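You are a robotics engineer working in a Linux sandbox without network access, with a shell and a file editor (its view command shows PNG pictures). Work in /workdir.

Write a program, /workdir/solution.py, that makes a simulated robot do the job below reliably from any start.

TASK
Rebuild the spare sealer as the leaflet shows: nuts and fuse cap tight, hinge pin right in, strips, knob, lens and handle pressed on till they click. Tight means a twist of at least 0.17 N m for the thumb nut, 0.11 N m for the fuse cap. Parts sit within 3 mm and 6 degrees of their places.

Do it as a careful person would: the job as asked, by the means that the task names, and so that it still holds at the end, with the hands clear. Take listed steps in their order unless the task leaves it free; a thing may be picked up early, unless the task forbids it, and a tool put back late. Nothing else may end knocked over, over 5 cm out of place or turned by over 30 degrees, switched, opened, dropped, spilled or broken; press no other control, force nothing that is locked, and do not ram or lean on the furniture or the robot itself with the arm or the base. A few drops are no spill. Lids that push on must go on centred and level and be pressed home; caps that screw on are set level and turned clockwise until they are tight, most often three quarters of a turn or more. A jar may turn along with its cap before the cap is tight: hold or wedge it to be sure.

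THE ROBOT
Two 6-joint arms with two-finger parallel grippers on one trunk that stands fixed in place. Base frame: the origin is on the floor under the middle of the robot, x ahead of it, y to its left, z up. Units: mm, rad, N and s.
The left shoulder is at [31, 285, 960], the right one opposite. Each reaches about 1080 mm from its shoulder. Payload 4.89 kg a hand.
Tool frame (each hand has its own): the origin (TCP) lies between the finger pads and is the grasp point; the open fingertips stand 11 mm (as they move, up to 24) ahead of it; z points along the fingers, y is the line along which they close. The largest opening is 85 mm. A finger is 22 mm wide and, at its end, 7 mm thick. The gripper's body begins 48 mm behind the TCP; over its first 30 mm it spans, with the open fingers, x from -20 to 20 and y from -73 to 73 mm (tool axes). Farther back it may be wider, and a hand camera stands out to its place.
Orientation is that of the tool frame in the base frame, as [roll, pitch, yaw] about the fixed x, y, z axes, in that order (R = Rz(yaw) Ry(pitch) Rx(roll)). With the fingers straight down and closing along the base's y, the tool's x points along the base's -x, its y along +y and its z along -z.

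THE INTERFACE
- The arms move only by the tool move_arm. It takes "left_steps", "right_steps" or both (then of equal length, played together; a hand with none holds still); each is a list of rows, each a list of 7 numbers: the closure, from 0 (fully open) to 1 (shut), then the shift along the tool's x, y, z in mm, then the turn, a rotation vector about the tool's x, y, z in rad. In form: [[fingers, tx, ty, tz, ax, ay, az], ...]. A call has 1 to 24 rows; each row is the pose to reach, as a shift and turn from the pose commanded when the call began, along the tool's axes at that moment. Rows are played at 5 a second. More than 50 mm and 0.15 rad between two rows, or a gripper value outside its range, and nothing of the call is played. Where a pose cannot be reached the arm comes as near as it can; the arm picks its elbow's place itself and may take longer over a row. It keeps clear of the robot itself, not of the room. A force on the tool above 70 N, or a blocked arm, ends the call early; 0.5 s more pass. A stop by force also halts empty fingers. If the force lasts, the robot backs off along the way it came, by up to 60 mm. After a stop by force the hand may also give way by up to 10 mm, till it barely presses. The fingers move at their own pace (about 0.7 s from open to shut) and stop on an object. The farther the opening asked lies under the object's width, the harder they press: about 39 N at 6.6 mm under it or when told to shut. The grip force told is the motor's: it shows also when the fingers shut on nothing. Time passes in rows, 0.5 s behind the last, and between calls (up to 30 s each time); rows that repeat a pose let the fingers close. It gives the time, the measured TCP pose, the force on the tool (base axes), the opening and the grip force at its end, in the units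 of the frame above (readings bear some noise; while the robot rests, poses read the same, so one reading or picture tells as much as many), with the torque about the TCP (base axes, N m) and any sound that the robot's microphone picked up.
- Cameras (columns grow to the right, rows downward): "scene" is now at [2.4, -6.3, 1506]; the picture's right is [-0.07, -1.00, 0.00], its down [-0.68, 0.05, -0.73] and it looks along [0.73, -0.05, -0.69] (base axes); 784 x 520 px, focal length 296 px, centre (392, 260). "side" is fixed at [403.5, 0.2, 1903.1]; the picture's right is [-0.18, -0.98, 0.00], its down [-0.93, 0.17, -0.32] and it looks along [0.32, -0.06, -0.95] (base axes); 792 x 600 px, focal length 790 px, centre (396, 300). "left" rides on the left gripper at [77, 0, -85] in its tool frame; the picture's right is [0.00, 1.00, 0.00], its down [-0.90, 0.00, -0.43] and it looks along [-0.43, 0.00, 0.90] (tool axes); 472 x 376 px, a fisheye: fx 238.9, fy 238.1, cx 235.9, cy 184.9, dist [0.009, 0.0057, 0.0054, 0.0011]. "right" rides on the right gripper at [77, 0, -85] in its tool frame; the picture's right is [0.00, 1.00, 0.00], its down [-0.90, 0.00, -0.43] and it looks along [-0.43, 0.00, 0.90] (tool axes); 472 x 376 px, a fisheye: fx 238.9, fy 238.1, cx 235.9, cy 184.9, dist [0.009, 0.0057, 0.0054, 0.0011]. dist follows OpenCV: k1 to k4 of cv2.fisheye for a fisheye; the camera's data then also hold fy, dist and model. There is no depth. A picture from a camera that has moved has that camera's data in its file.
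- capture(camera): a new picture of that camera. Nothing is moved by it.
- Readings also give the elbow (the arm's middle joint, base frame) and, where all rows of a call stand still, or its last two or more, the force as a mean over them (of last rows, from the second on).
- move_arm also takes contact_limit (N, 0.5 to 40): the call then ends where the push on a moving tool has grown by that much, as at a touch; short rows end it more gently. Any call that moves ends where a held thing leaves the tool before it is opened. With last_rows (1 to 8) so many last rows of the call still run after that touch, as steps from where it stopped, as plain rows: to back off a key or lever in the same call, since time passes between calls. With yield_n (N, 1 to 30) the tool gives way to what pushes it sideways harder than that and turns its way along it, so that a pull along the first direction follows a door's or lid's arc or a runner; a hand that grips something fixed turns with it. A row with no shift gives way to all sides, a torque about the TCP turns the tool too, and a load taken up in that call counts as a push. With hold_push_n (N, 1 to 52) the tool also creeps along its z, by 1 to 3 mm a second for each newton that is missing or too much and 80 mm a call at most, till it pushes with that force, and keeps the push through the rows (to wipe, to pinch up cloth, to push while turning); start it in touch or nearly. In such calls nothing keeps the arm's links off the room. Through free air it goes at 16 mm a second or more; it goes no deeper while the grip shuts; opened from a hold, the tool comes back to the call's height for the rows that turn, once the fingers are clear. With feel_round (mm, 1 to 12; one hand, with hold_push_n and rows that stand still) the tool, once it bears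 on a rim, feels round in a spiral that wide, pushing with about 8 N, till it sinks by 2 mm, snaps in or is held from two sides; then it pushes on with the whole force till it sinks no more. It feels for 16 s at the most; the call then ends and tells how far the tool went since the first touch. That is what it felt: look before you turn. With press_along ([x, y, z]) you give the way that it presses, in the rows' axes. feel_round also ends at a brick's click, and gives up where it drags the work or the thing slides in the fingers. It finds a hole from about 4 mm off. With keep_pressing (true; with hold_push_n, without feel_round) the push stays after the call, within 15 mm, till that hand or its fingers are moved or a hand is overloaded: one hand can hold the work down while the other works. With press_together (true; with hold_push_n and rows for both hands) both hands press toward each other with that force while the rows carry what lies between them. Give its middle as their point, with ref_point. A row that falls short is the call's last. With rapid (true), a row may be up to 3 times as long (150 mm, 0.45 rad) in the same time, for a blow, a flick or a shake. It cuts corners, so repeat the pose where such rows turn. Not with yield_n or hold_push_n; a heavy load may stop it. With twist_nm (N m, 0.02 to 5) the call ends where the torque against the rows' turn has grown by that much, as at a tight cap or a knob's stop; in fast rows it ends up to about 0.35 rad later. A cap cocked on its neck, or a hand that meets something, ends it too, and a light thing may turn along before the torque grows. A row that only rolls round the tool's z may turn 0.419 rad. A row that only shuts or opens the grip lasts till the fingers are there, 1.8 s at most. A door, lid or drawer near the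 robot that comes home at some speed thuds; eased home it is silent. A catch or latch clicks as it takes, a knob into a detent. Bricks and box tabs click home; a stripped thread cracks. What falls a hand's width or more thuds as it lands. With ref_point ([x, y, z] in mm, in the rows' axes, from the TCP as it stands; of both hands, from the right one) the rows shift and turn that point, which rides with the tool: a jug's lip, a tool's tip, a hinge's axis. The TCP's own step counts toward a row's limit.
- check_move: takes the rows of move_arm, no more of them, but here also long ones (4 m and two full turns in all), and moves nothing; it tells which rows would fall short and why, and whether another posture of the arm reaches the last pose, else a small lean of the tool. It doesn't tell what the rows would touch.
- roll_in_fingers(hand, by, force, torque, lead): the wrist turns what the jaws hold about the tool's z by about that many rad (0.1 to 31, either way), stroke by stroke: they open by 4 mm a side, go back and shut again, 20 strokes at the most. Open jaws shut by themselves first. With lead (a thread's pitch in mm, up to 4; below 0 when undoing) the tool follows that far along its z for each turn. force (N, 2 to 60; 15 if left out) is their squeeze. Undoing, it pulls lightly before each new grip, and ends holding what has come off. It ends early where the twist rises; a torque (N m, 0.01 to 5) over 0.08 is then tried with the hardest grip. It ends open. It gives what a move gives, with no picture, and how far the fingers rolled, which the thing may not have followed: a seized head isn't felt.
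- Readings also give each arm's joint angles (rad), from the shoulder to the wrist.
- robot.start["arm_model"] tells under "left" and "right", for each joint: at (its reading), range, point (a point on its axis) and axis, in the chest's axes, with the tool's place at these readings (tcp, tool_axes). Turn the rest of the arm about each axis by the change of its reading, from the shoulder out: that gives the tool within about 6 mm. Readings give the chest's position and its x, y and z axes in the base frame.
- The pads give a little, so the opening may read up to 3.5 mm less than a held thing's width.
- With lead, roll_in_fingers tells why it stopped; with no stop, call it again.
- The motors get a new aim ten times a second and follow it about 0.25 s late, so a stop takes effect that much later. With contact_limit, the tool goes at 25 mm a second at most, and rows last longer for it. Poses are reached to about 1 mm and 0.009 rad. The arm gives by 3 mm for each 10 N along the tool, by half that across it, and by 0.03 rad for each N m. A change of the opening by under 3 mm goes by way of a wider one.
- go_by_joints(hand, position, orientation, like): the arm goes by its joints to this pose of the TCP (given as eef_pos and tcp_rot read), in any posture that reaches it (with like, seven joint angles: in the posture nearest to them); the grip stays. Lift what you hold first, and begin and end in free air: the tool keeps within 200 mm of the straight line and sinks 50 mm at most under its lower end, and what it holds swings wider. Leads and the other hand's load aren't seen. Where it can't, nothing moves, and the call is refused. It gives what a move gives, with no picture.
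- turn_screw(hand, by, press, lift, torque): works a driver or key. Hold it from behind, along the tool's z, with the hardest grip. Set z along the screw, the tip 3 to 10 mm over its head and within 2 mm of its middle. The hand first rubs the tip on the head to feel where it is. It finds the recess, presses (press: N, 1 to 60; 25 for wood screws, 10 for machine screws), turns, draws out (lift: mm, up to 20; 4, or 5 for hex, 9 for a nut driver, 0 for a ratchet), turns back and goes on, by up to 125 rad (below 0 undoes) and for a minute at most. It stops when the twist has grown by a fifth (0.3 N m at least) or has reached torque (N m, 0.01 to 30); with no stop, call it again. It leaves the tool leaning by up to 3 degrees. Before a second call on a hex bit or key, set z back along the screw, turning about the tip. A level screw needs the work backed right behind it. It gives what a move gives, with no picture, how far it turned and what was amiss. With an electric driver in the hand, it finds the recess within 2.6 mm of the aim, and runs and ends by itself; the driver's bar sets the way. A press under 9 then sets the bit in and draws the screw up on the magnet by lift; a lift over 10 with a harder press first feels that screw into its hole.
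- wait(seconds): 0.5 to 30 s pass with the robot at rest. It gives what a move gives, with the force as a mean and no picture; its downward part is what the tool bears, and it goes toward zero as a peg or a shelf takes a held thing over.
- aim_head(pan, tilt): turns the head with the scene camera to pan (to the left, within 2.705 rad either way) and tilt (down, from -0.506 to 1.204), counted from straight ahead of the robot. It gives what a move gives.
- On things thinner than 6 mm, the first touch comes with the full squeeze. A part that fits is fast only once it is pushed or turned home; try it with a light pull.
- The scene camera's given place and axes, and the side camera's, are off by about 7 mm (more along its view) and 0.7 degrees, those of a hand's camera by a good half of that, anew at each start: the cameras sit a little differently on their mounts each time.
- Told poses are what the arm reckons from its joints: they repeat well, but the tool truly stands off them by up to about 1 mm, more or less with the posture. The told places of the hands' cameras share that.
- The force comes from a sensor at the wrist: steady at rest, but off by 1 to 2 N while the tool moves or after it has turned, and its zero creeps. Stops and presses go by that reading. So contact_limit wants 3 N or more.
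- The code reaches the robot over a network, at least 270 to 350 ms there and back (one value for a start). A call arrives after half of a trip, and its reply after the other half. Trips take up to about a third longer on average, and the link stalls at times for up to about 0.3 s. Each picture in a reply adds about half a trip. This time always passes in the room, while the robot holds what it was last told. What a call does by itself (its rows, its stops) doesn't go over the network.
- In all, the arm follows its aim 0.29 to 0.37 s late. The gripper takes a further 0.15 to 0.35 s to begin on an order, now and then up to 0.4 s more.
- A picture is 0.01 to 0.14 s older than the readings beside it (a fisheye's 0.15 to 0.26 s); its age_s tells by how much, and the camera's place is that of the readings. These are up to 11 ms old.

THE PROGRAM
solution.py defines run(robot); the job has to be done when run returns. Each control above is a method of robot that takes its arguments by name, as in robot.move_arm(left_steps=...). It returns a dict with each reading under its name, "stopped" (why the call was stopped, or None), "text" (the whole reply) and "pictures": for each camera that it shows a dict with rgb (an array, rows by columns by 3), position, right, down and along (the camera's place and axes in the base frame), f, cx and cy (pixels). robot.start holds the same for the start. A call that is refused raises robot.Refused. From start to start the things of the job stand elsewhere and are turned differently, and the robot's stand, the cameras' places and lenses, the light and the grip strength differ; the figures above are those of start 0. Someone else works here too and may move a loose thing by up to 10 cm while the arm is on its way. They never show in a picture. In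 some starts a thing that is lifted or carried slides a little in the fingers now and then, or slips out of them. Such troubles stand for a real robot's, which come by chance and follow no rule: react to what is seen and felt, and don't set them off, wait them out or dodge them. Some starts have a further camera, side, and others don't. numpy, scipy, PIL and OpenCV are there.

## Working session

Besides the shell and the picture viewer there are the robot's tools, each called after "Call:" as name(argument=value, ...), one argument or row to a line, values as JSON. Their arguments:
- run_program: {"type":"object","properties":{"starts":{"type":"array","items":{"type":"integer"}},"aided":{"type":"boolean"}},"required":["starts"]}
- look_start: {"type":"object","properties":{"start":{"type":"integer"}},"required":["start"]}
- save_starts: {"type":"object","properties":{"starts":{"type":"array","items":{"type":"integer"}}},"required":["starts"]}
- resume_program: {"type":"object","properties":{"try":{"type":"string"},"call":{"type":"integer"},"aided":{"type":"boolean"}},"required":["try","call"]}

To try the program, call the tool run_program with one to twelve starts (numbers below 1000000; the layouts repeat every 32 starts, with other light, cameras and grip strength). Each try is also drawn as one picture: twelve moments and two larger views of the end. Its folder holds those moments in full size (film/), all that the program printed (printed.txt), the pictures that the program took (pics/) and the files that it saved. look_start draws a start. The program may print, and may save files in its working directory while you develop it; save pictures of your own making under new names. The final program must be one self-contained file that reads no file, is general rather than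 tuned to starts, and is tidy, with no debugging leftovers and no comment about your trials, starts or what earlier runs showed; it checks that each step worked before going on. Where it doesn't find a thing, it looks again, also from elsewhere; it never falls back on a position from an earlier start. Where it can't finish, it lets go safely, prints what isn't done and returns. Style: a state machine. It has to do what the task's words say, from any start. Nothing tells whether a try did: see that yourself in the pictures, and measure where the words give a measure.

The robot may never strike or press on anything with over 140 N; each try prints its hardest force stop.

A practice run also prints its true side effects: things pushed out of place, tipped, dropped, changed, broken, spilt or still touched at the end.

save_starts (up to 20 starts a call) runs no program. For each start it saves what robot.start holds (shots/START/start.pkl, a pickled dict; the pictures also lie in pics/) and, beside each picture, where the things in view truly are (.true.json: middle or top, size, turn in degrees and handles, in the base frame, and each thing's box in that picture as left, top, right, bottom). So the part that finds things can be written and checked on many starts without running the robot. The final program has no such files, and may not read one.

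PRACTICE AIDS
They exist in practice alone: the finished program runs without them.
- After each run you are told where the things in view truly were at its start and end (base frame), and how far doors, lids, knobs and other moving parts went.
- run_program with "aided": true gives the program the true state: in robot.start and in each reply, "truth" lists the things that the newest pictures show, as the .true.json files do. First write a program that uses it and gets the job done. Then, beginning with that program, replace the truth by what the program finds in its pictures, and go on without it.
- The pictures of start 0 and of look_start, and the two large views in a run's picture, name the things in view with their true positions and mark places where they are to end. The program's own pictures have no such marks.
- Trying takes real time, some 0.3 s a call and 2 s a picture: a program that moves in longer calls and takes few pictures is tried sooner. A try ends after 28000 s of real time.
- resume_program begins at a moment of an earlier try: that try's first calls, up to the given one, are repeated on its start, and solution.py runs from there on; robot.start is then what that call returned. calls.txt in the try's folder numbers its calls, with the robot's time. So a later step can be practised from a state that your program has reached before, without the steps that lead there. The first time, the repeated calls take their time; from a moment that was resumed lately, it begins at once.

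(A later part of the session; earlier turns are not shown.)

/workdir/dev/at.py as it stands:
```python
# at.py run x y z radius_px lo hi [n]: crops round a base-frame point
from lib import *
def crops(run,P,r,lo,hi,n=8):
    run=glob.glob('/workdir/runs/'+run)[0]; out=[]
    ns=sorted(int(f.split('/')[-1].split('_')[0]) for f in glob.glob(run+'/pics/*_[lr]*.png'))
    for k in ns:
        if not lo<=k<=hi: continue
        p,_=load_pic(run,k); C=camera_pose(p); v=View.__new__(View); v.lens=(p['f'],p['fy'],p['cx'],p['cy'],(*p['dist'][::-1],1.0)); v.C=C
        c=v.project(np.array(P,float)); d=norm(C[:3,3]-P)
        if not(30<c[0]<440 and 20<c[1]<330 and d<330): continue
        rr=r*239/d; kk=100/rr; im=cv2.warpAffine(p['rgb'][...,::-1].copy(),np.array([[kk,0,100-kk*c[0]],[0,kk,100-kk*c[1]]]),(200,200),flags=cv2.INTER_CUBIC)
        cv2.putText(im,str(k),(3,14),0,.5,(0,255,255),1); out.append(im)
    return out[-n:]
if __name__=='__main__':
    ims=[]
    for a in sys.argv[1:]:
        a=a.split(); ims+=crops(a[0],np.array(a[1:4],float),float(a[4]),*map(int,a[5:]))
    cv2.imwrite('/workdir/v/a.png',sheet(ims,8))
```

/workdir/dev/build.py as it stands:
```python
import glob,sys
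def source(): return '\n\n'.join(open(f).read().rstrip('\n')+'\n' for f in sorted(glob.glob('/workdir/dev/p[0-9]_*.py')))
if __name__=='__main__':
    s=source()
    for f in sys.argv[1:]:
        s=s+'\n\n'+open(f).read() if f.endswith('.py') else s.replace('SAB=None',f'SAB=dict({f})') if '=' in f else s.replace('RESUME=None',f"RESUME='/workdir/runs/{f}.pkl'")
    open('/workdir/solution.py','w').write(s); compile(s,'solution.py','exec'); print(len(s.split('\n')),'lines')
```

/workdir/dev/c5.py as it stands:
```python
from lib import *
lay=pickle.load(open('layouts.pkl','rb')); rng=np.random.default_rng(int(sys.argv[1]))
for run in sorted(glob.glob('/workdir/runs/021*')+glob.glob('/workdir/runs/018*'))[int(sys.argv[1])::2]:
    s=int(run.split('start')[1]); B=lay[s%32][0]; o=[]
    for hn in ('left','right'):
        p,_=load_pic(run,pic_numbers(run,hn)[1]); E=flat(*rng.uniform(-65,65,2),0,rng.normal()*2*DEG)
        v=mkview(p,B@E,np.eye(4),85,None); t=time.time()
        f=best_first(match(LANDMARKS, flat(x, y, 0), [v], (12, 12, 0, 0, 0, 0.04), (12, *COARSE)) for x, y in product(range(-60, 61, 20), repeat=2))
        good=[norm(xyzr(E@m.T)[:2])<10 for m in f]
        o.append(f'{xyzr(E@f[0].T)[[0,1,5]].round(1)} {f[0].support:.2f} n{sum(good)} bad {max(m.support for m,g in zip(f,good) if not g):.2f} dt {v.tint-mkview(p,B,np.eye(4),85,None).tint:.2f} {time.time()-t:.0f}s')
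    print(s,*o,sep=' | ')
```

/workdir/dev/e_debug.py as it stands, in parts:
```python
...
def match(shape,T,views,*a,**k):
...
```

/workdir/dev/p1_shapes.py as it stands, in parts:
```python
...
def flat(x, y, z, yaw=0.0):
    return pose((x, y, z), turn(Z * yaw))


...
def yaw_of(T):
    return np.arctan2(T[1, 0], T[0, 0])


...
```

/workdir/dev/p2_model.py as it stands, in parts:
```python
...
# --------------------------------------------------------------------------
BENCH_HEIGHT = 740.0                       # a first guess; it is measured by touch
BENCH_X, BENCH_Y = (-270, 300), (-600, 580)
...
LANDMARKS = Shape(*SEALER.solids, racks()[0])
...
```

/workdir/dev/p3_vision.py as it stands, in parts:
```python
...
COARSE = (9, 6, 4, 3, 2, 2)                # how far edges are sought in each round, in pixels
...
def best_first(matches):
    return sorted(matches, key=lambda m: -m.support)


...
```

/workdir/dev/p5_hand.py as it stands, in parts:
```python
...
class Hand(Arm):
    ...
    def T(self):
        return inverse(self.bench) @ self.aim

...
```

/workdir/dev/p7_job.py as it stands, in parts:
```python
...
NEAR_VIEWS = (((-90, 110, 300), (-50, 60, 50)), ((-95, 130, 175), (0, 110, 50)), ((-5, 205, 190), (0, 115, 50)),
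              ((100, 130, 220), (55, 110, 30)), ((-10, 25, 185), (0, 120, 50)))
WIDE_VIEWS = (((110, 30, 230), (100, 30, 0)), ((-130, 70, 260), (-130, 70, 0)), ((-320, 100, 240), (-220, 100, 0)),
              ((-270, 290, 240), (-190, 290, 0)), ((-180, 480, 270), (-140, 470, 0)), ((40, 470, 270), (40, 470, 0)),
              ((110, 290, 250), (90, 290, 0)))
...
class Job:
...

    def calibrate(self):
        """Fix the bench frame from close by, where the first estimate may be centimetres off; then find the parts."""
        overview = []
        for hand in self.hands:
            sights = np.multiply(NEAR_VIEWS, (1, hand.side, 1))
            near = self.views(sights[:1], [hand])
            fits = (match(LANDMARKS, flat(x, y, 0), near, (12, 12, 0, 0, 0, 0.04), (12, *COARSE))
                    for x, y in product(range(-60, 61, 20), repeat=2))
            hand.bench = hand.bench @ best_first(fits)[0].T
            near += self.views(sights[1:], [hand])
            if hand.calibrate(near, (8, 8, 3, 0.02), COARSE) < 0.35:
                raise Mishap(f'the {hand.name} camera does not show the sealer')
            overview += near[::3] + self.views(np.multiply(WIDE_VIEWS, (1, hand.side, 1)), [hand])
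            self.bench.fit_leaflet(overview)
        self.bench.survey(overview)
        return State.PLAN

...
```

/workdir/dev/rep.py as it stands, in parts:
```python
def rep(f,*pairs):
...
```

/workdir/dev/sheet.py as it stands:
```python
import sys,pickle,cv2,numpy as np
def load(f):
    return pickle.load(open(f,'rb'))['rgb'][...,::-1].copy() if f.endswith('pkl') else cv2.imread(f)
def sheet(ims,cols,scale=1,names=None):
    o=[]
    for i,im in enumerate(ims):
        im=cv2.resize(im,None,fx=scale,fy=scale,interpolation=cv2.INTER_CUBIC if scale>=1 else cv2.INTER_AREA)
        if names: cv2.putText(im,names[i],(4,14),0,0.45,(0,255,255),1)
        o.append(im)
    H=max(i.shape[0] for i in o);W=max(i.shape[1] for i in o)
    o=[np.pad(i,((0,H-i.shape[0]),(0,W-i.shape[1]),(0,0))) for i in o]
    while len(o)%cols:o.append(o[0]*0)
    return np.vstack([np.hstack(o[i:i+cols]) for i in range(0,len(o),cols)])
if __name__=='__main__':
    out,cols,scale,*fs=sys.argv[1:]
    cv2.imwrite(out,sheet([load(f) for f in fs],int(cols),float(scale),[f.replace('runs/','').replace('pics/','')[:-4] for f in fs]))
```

```bash
cd /workdir/dev && sed -i "s/(12, 12, 0, 0, 0, 0.04)/(12, 12, 5, 0, 0, 0.04)/; s/for hn in ('left','right'):/for hn in ('left','right')[:1+(s!=147)]:/" c5.py && (python3 c5.py 0 & python3 c5.py 1; wait) | sed 's/ dt [^|]*//g'
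```

```text
101 | [0.1 5.4 0.6] 0.52 n4 bad 0.17| [-4.5 -3.5 -0.2] 0.48 n5 bad 0.17
103 | [-5.2  3.5 -0. ] 0.56 n5 bad 0.21| [-7.7 -1.1  0.1] 0.59 n4 bad 0.21
105 | [ 4.5  0.6 -0.1] 0.57 n6 bad 0.17| [ 3.6  1.7 -0.5] 0.54 n5 bad 0.18
107 | [ 0.3  1.2 -0.5] 0.59 n7 bad 0.20| [ 1.5 -4.8 -0.2] 0.57 n6 bad 0.20
109 | [4.  1.9 0.2] 0.55 n7 bad 0.18| [-1.5  4.3 -0.1] 0.55 n4 bad 0.17
111 | [-1.8  3.5  0. ] 0.59 n6 bad 0.22| [-5.5 -1.6  0. ] 0.59 n4 bad 0.22
145 | [ 1.1 -1.5 -0.1] 0.52 n5 bad 0.20| [ 0.5 -1.5 -0.2] 0.55 n5 bad 0.21
147 | [-5.7 -3.1 -0.4] 0.56 n4 bad 0.19
149 | [ 0.8 -3.4 -0.3] 0.55 n6 bad 0.18| [ 0.8 -2.4 -0.2] 0.59 n6 bad 0.22
151 | [-7.4  3.1  0.5] 0.59 n6 bad 0.18| [-1.9 -2.5  0.4] 0.58 n4 bad 0.24
153 | [ 1.8  0.9 -0.1] 0.60 n5 bad 0.22| [ 3.5 -4.8 -0.2] 0.55 n3 bad 0.25
155 | [-3.   6.4 -0. ] 0.52 n4 bad 0.18| [1.1 0.5 0.1] 0.48 n6 bad 0.19
100 | [0.2 2.2 0.1] 0.40 n7 bad 0.16| [0.9 6.1 0.4] 0.58 n3 bad 0.21
102 | [ 1.7  1.8 -0.4] 0.54 n4 bad 0.23| [-2.3  3.1 -0. ] 0.52 n5 bad 0.23
104 | [4.4 4.5 0. ] 0.56 n4 bad 0.20| [ 2.5  3.8 -0. ] 0.54 n4 bad 0.25
106 | [ 4.6 -1.2 -0. ] 0.59 n5 bad 0.22| [-2.9 -6.3 -0.2] 0.59 n6 bad 0.23
108 | [-1.8 -1.1 -0.5] 0.55 n4 bad 0.18| [-3.6 -4.   0.2] 0.57 n4 bad 0.23
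110 | [-2.3  3.1  0.1] 0.57 n5 bad 0.19| [ 0.8  0.8 -0. ] 0.48 n6 bad 0.24
144 | [ 5.  -7.  -0.2] 0.55 n4 bad 0.19| [1.6 3.6 0.4] 0.51 n5 bad 0.24
146 | [-6.2 -2.3 -0.2] 0.54 n5 bad 0.16| [-1.8  1.4 -0.1] 0.49 n6 bad 0.17
148 | [ 0.9 -0.4 -0.1] 0.50 n4 bad 0.18| [ 4.2 -1.2 -0.1] 0.53 n4 bad 0.23
150 | [-1.2  1.5  0.1] 0.58 n6 bad 0.18| [ 5.1  4.4 -0.2] 0.56 n7 bad 0.20
152 | [-3.5  0.3 -0.2] 0.68 n6 bad 0.23| [-5.3 -6.3  0.1] 0.57 n6 bad 0.24
154 | [-4.2 -6.3 -0.2] 0.54 n4 bad 0.20| [-5.2 -5.7  0.3] 0.50 n6 bad 0.25
```

```bash
cd /workdir/dev && python3 - <<'EOF'
from rep import rep
rep('p7_job.py',
('    def calibrate(self):','            if hand.calibrate('),
'''    def locate(self, hand):
        """Correct a hand's bench frame, which may be centimetres off, from a high view. Gives that view."""
        for sight in np.multiply(NEAR_VIEWS[:1] + WIDE_VIEWS[1:3], (1, hand.side, 1)):
            views = self.views([sight], [hand])
            found = best_first(match(LANDMARKS, flat(x, y, 0), views, (12, 12, 5, 0, 0, 0.04), (12, *COARSE))
                               for x, y in product(range(-60, 61, 20), repeat=2))[0]
            if found.support > 0.3:
                hand.bench = hand.bench @ flat(*found.T[:2, 3], 0, yaw_of(found.T))
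                break
        return views

    def calibrate(self):
        overview = []
        for hand in self.hands:
            near = self.locate(hand) + self.views(np.multiply(NEAR_VIEWS[1:], (1, hand.side, 1)), [hand])
''')
rep('p2_model.py','# a first guess; it is measured by touch','# a first guess; the calibration refines it')
EOF
cd /workdir; grep -h "CAL" runs/*/printed.txt | awk '{print $NF}' | sort -n | awk '{a[NR]=$1} END {print NR, a[1],a[2],a[3],a[4],a[int(NR/2)],a[NR]}'; cat dev/e_debug.py; cat dev/lg.py dev/sm.py
```

```text
0      
import sys,pickle,time,traceback,os
np.set_printoptions(precision=2,suppress=True,linewidth=200)
def xyzr(T): return np.r_[T[:3,3],turn_vector(T[:3,:3])/DEG]
class Spy:
    def __init__(s,r): s.r=r; s.start=r.start; s.Refused=r.Refused; s.n=0; s.job=None; s.t=0; s.true=None; s.state=''
    def truth(s,o):
        j=s.job
        if 'truth' in o and j.hand:
            tt=o['truth']; tt=tt['things'] if isinstance(tt,dict) else tt
            s.true=[apply(inverse(j.hand.bench),np.array(t['centre'],float)).round(1).tolist()+[round(t['yaw']-yaw_of(j.hand.bench)/DEG),t['tilt']] for t in tt if t['name'].split()[-1]==j.step.kind.name.split()[-1] or (j.step.kind is HANDLE and 'handle' in t['name'])]; return s.true
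        return ''
    def move_arm(s,**k):
        s.n+=1; o=s.r.move_arm(**k); n='left' if 'left_steps' in k else 'right'; rows=k.pop(n+'_steps'); s.t=o['time']
        h=[h for h in s.job.hands if h.name==n][0]
        extra={a[-12:]:b for a,b in o.items() if not a.startswith(('left_','right_','chest','head')) and a not in('time','stopped','text','pictures','truth') and 'joints allow' not in a and 'stopped in' not in a}
        opt=' '.join(f'{a[:5]}{b}' for a,b in k.items() if a not in('press_along','rapid'))
        key=''.join(c for c in (o['stopped'] or '').split('):')[-1] if not c.isdigit())
        if key and key not in s.__dict__: s.__dict__[key]=1; print('STOP',o['stopped'])
        for w in ('click','crack','sound'):
            if w in o['text'] and w not in s.__dict__: s.__dict__[w]=1; print('TEXT',o['text'][max(o['text'].index(w)-80,0):][:200].replace('\n',' | '))
        print(f"   #{s.n} t{o['time']:.0f} {n[0]}{len(rows)} {opt} >",apply(inverse(h.bench),np.array(o[n+'_eef_pos'])).round(1),'F',*o[n+'_force'],'M',*o[n+'_wrist_torque'],'g',o[n+'_finger_gap'],o[n+'_grasp_force'],(o['stopped'] or '').replace('stopped in ','').replace(f' ({n} hand)','')[:48],extra or '','REACH' if 'out of reach' in o['text'] else '')
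        return o
    def capture(s,**k):
        s.n+=1; o=s.r.capture(**k); print(f'   #{s.n} capture',k['camera'],s.truth(o)); return o
    def __getattr__(s,a):
        s.n+=1; return getattr(s.r,a)
def _wrap(cls,name,before=None,after=None):
    f=getattr(cls,name)
    def g(self,*a,**k):
        c=before(self,*a,**k) if before else None
        r=f(self,*a,**k)
        if after: after(self,c,r,*a,**k)
        return r
    setattr(cls,name,g)
def _save(j,n):
    j.robot.state=n
    print(f'== {n} {j.index} {j.step.kind.name} t{j.robot.t} call{j.robot.n} cpu{time.process_time():.0f}')
    if n in('plan','finish') and j.bench:
        os.makedirs('st',exist_ok=True)
        pickle.dump(dict(index=j.index,trail=j.trail,history=[h.name for h in j.history[:-1]],hand=j.hand.name,parts=[(p.T,p.fitted) for p in j.bench.parts],L=j.bench.leaflet,clutter=cv2.imencode('.png',j.bench.clutter.astype(np.uint16))[1],hands=[(h.name,h.bench,h.mount,h.tint,h.parked) for h in j.hands]),open(f'st/{j.robot.n}.pkl','wb'))
for _s in State:
    if hasattr(Job,_s.name.lower()): _wrap(Job,_s.name.lower(),lambda j,n=_s.name.lower():_save(j,n))
def _desc(legs): return 'NONE' if not np.isfinite(total(legs)) else '>'.join(f"{l.hand.name[0]}{l.cost:.0f}"+('' if l.width==l.source.kind.grips[0].width else f'w{l.width:.0f}')+('' if l.source.play in(12,30) else f'p{l.source.play}')+'^'*l.goal.aloft for l in legs)
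_wrap(Job,'plan',None,lambda j,c,r:r in(State.PICK,State.DRAG) and print('PLAN',_desc(j.legs),'hold',j.leg.hold[:3,3],'pitch',round(np.arctan2(-j.leg.hold[0,2],-j.leg.hold[2,2])/DEG),'part',xyzr(j.part.T)))
def _pose(k,T): return f"{apply(T,k.shape.middle).round(1)} tilt {np.arccos(np.clip(T[2,2],-1,1))/DEG:.0f} dir {np.arctan2(*T[1::-1,2 if k.turns==ROUND else 0])/DEG:.0f}"
_wrap(Job,'fit_at_seat',None,lambda j,c,r,v:print('CHECK' if _spy.state=='check' else 'ATSEAT',len(v),np.array(j.step.offset(r.T)),round(r.support,2),round(r.seen,2)))
_wrap(Job,'search',None,lambda j,c,r:print('FOUND',_pose(j.part.kind,j.part.T),'true',_spy.true))
_wrap(Job,'tighten',None,lambda j,c,r,*a:print('TIGHT',round(r*100)))
_wrap(Job,'candidates',None,lambda j,c,r,*a:print('HUNT',len(r),*[f'{m.support:.2f} {_pose(j.part.kind,m.T)};' for m in r[:7:3]]))
_wrap(Job,'see_held',lambda j,*a,**k:j.held,lambda j,c,r,*a,**k:print('HELD',j.held[:3,3]-c[:3,3],xyzr(j.held@inverse(c))[3:]))
_wrap(Job,'seat_in',None,lambda j,c,r,*a:print('SEAT',r[:3,3]-j.step.seat[:3,3],xyzr(r@inverse(j.step.seat))[5].round(2)))
_wrap(Job,'height_over',None,lambda j,c,r,seat:print('OVER',xyzr(inverse(seat@j.leg.turn_at_goal)@j.hand.actual@j.held)))
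_wrap(Hand,'calibrate',None,lambda h,c,r,*a:print('CAL',xyzr(h.bench),xyzr(h.mount),r))
_wrap(Bench,'ranked',None,lambda b,c,r,*a:setattr(b,'fits',r))
_wrap(Bench,'seek',None,lambda b,c,r,p,*a:print('SEEK',p.kind.name,None if r is None else xyzr(r),np.array([m.support for m in b.fits[:4]])))
def _look(h,aim,v):
    print('      aim miss',(v.tool-h.T)[:3,3],xyzr(v.tool@inverse(h.T))[3:]) if _spy.state in('pick','insert') else None
_wrap(Hand,'look',lambda h:h.aim,_look)
_wrap(View,'__init__',None,lambda v,c,r,p,*a,**k:setattr(v,'pic',p))
def _keep(h,c,v):
    j=_spy.job; os.makedirs('vw',exist_ok=True); p={a:b for a,b in v.pic.items() if a!='rgb'}; p['png']=cv2.imencode('.png',np.asarray(v.pic['rgb'],np.uint8))[1]; v.n=_spy.n
    pickle.dump(dict(true=_spy.true,p=p,hand=h.name,B=h.bench,M=h.mount,gap=h.gap,tint=h.tint,T=h.T,held=j.held,index=j.index,state=_spy.state,parts=[(q.T,q.fitted) for q in j.bench.parts]),open(f'vw/{_spy.n}.pkl','wb'))
_wrap(Hand,'look',None,_keep)
_match=match; _best={}
def match(shape,T,views,*a,**k):
    m=_match(shape,T,views,*a,**k)
    if len(views)==1 and _spy.job.legs and shape is _spy.job.step.kind.shape and _spy.state!='search' and m.support>_best.get(_spy.n,-1):
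        _best[_spy.n]=m.support
        v=views[0]; im=cv2.resize(v.rgb[...,::-1],None,fx=2,fy=2,interpolation=cv2.INTER_CUBIC)
        for q in v.project(apply(m.T,shape.outline(apply(inverse(m.T),v.C[:3,3]))[0]))*2+.5:
            if np.abs(q).max()<3000: cv2.circle(im,tuple(np.round(q*16).astype(int)),10,(255,0,255),-1,cv2.LINE_AA,4)
        os.makedirs('ov',exist_ok=True); cv2.imwrite(f'ov/{_spy.n}.jpg',im); print(f'      match {m.support:.2f} seen {m.seen:.2f}',m.T[:3,3]-T[:3,3],xyzr(m.T@inverse(T))[3:])
    return m
RESUME=None
SAB=None
def _sabotage(j):
    """SAB: dict(drop=steps, noscrew, last)"""
    rng=np.random.default_rng(int(os.getcwd().split('start')[-1].split('_')[0])); todo=set(SAB.get('drop',())); follow=Hand.follow; carry=Job.carry; fin=Job.finish
    def f(h,poses,*a,**k):
        if getattr(h,'sab',0):
            h.sab=0; todo.discard(j.index); n=int(rng.uniform(0.1,0.9)*len(poses))+1; print('SABOTAGE',n,len(poses),poses[n-1][:3,3])
            follow(h,poses[:n],*a,**k); follow(h,(poses[n:]+poses[-1:]*3)[:3] if apart(h.T,poses[n-1])[0]<5 else [h.T],h.gap+8); h.jaws(0); return 'dropped on purpose'
        return follow(h,poses,*a,**k)
    def c(j,T): j.hand.sab=j.index in todo; carry(j,T)
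    def finish(j):
        if j.index>=SAB.get('last',17) or j.held is not None or j.bench.parts[17].fitted: return fin(j)
        print('skip: GAVE UP'); j.part.fitted=True; j.index+=1; j.sounds.clear(); j.history,j.trail,j.bench.shunned=[],[],[]; return State.PLAN
    Hand.follow=f; Job.carry=c; Job.finish=finish
    if SAB.get('noscrew'):
        def screw(j): j.part.T=shifted(j.step.seat,Z*j.step.thread); j.part.fitted=True; j.index+=1; j.history,j.trail,j.bench.shunned=[],[],[]; return State.PLAN
        Job.screw=screw
def run(robot):
    global _spy,PATIENCE
    out=sys.stdout; sys.stdout=open('log.txt','w',buffering=1)
    _spy=Spy(robot); j=_spy.job=Job(_spy)
    if SAB: _sabotage(j); PATIENCE=SAB.get('patience',PATIENCE); j.index=SAB.get('first',0)
    if SAB and 'until' in SAB:
        pl=Job.plan
        def plan_(j):
            if _spy.t>SAB['until'] or j.index>SAB.get('last',17): print('skip: TIME'); return State.DONE
            return pl(j)
        Job.plan=plan_
    if RESUME:
        d=pickle.load(open(RESUME,'rb')); j.index=d['index']; j.bench=Bench(d['L']); j.bench.clutter=cv2.imdecode(d['clutter'],-1).astype(np.int16)
        for p,(T,f) in zip(j.bench.parts,d['parts']): p.T,p.fitted=T,f
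        for n,B,M,ti,pk in d['hands']:
            h=Hand(_spy,n,B,j.sounds); h.mount,h.tint,h.parked=M,ti,pk; j.hands.append(h)
            if n==d['hand']: j.hand=h
        def go(): j.trail=d['trail']; j.history=[State[n] for n in d['history']]; return State.PLAN
        j.find_sealer=go
    try: j.run()
    except Exception: traceback.print_exc(file=sys.stdout); raise
    finally: sys.stdout=out
"""lg.py RUN FROM_REGEX N [SKIP_REGEX]"""
import sys,re,glob
run,pat,n=sys.argv[1:4]; skip=sys.argv[4] if len(sys.argv)>4 else r'aim miss|      match'
for f in sorted(glob.glob(f'/workdir/runs/{run}/log.txt')):
    L=open(f).read().split('\n'); i=next((i for i,l in enumerate(L) if re.search(pat,l)),None)
    if i is None: continue
    k=int(n); L=[l for l in (L[i:] if k>0 else L[:i+1]) if not re.search(skip,l)]
    print('--',f.split('/')[-2])
    for l in (L[:k] if k>0 else L[k:]): print(re.sub(r' +',' ',re.sub(r"(, )?'[ (a-z]*hand\)': .*",'',l)).replace('the force on the tool changed by as much','TOUCH').replace('[ ','[').strip()[:170])
"""one line a step: sm.py RUN_GLOB [filter]"""
import sys,re,glob
num=lambda s:[float(x) for x in re.findall(r'-?\d+\.?\d*',s)]
for f in sorted(glob.glob(f'/workdir/runs/{sys.argv[1]}/log.txt')):
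    out=[]; idx=None; last=''
    for l in open(f):
        l=re.sub(r' +',' ',l.strip()).replace('[ ','[').replace(' ]',']')
        if l.startswith('=='): last=l
        if l.startswith('== plan') and l.split()[2]!=idx: idx=l.split()[2]; out.append(f"{idx} {l.split()[-4]} #{l.split()[-2][4:]}")
        elif l.startswith('SEEK') and 'None' in l and not out: print('  ',l)
        elif not out:
            if re.match(r'[a-zN][a-z ]+:|Traceback|.*Error',l): print('  ',l[:100])
        elif l.startswith('PLAN'): out[-1]+=' '+l.split()[1]
        elif l.startswith('HELD'):
            n=num(l)
            if max(map(abs,n))>1.9: out[-1]+=f' H({n[0]:.0f},{n[2]:.0f},{n[4]:.0f}d)'
        elif l.startswith('OVER'):
            t=f' o{num(l)[2]:.0f}'.replace('-0','0')
            if not out[-1].endswith(t) and not out[-1].endswith(t+' snap'): out[-1]+=t
        elif l.startswith('#'):
            out[-1]+=' feel'*('feel_' in l)+' SLIP'*('left the tool' in l)+''.join(' '+x for x in re.findall(r"heard': '([^']*)",l) if x!='thud')
        elif l.startswith('CHECK'): n=num(l); out[-1]+=f' C{n[0]:.0f}({n[1]:.1f},{n[2]:.1f}){n[3]*100:.0f}'
        elif l.startswith('TIGHT'): out[-1]+=' T'+l[6:]
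        elif l.startswith('SEEK'): out[-1]+=' moved:'+l.split('[')[0].split()[-1]
        elif l.startswith('FOUND'):
            a,b=l.split('true'); n=num(a); t=num(b); t=[t[i:i+5] for i in range(0,len(t),5)]
            if n and t: e=min(t,key=lambda q:sum((u-v)**2 for u,v in zip(q[:3],n))); out[-1]+=f" F(z{n[2]:.0f} t{n[3]:.0f}/{e[4]:.0f} e{sum((u-v)**2 for u,v in zip(e[:3],n))**.5:.0f})"
            else: out[-1]+=f' F(z{n[2]:.0f} t{n[3]:.0f})' if n else ' F-'
        elif re.match('== (drag|press|hand_over|set_down)',l): out[-1]+=' '+l.split()[1][:5].strip('_')
        elif l.startswith('Not fitted'): out[-1]+=' !UNFINISHED'
        elif re.match(r'[a-z][a-z ]+:|Traceback|.*Error',l): out[-1]+=' !'+('drop' if 'purpose' in l else l.split(':',1)[-1].replace('the ','').replace('it ','').strip()[:40])
    print('--',f.split('/')[-2],*last.split()[1:3],*last.split()[-3:])
    pat=sys.argv[2] if len(sys.argv)>2 else ''
    for o in out:
        if re.search(pat,o): print(o[:int(sys.argv[3]) if len(sys.argv)>3 else 330])
```

```bash
cd /workdir; grep -h "^CAL" runs/01[5-9]*/log.txt runs/020*/log.txt | awk '{printf "%.2f\n", $NF}' | sort -n | awk '{a[NR]=$1} END {print NR, a[1],a[2],a[3],a[4],a[8],a[int(NR/2)],a[NR]}'; cd dev; cat > c6.py <<'EOF'
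from lib import *
# what happened round the messages of batch 021: pictures of the element / bar checks
from at import crops
EOF
for s in 144 151 155; do echo $s; awk '$1>60 && $1<260 {printf "%s", substr($4,1,1)=="c" ? "c"$1" " : "."}' ../runs/021_start$s/calls.txt; echo; done
```

```text
120 0.58 0.58 0.59 0.59 0.60 0.66 0.72
144
......c67 .c69 .c71 .c73 .c75 ....c80 .c82 ......c89 .c91 ....c96 .c98 ......c105 .c107 ....c112 .c114 ......c121 .c123 .c125 .c127 .........c137 .c139 .c141 .c143 .c145 .....c151 .c153 ........c162 .................................................................................................
151
........c69 .c71 .c73 .c75 ....c80 .....c86 .c88 ......c95 .c97 .c99 .c101 ...c105 ...c109 .c111 .c113 .c115 .c117 .c119 .c121 .....c127 .c129 ......c136 .c138 ....c143 .c145 ......c152 ...c156 ....c161 .c163 ......c170 .c172 .c174 .c176 .........c186 .c188 .c190 .c192 ...c196 .....c202 .c204 .......c212 ...............................................
155
c61 .......c69 .c71 .c73 .c75 .c77 ....c82 .c84 .....c90 ..c93 ....c98 .c100 ......c107 ...c111 ....c116 .c118 ......c125 .c127 .c129 .c131 .........c141 .c143 .c145 .c147 ...c151 .....c157 .c159 .......c167 ..................................................c218 ..c221 .....c227 .c229 ......c236 .......................
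```

```bash
cd /workdir; awk 'length>120' dev/p?_*.py; python3 dev/build.py dev/e_debug.py
```

```text
2553 lines
```

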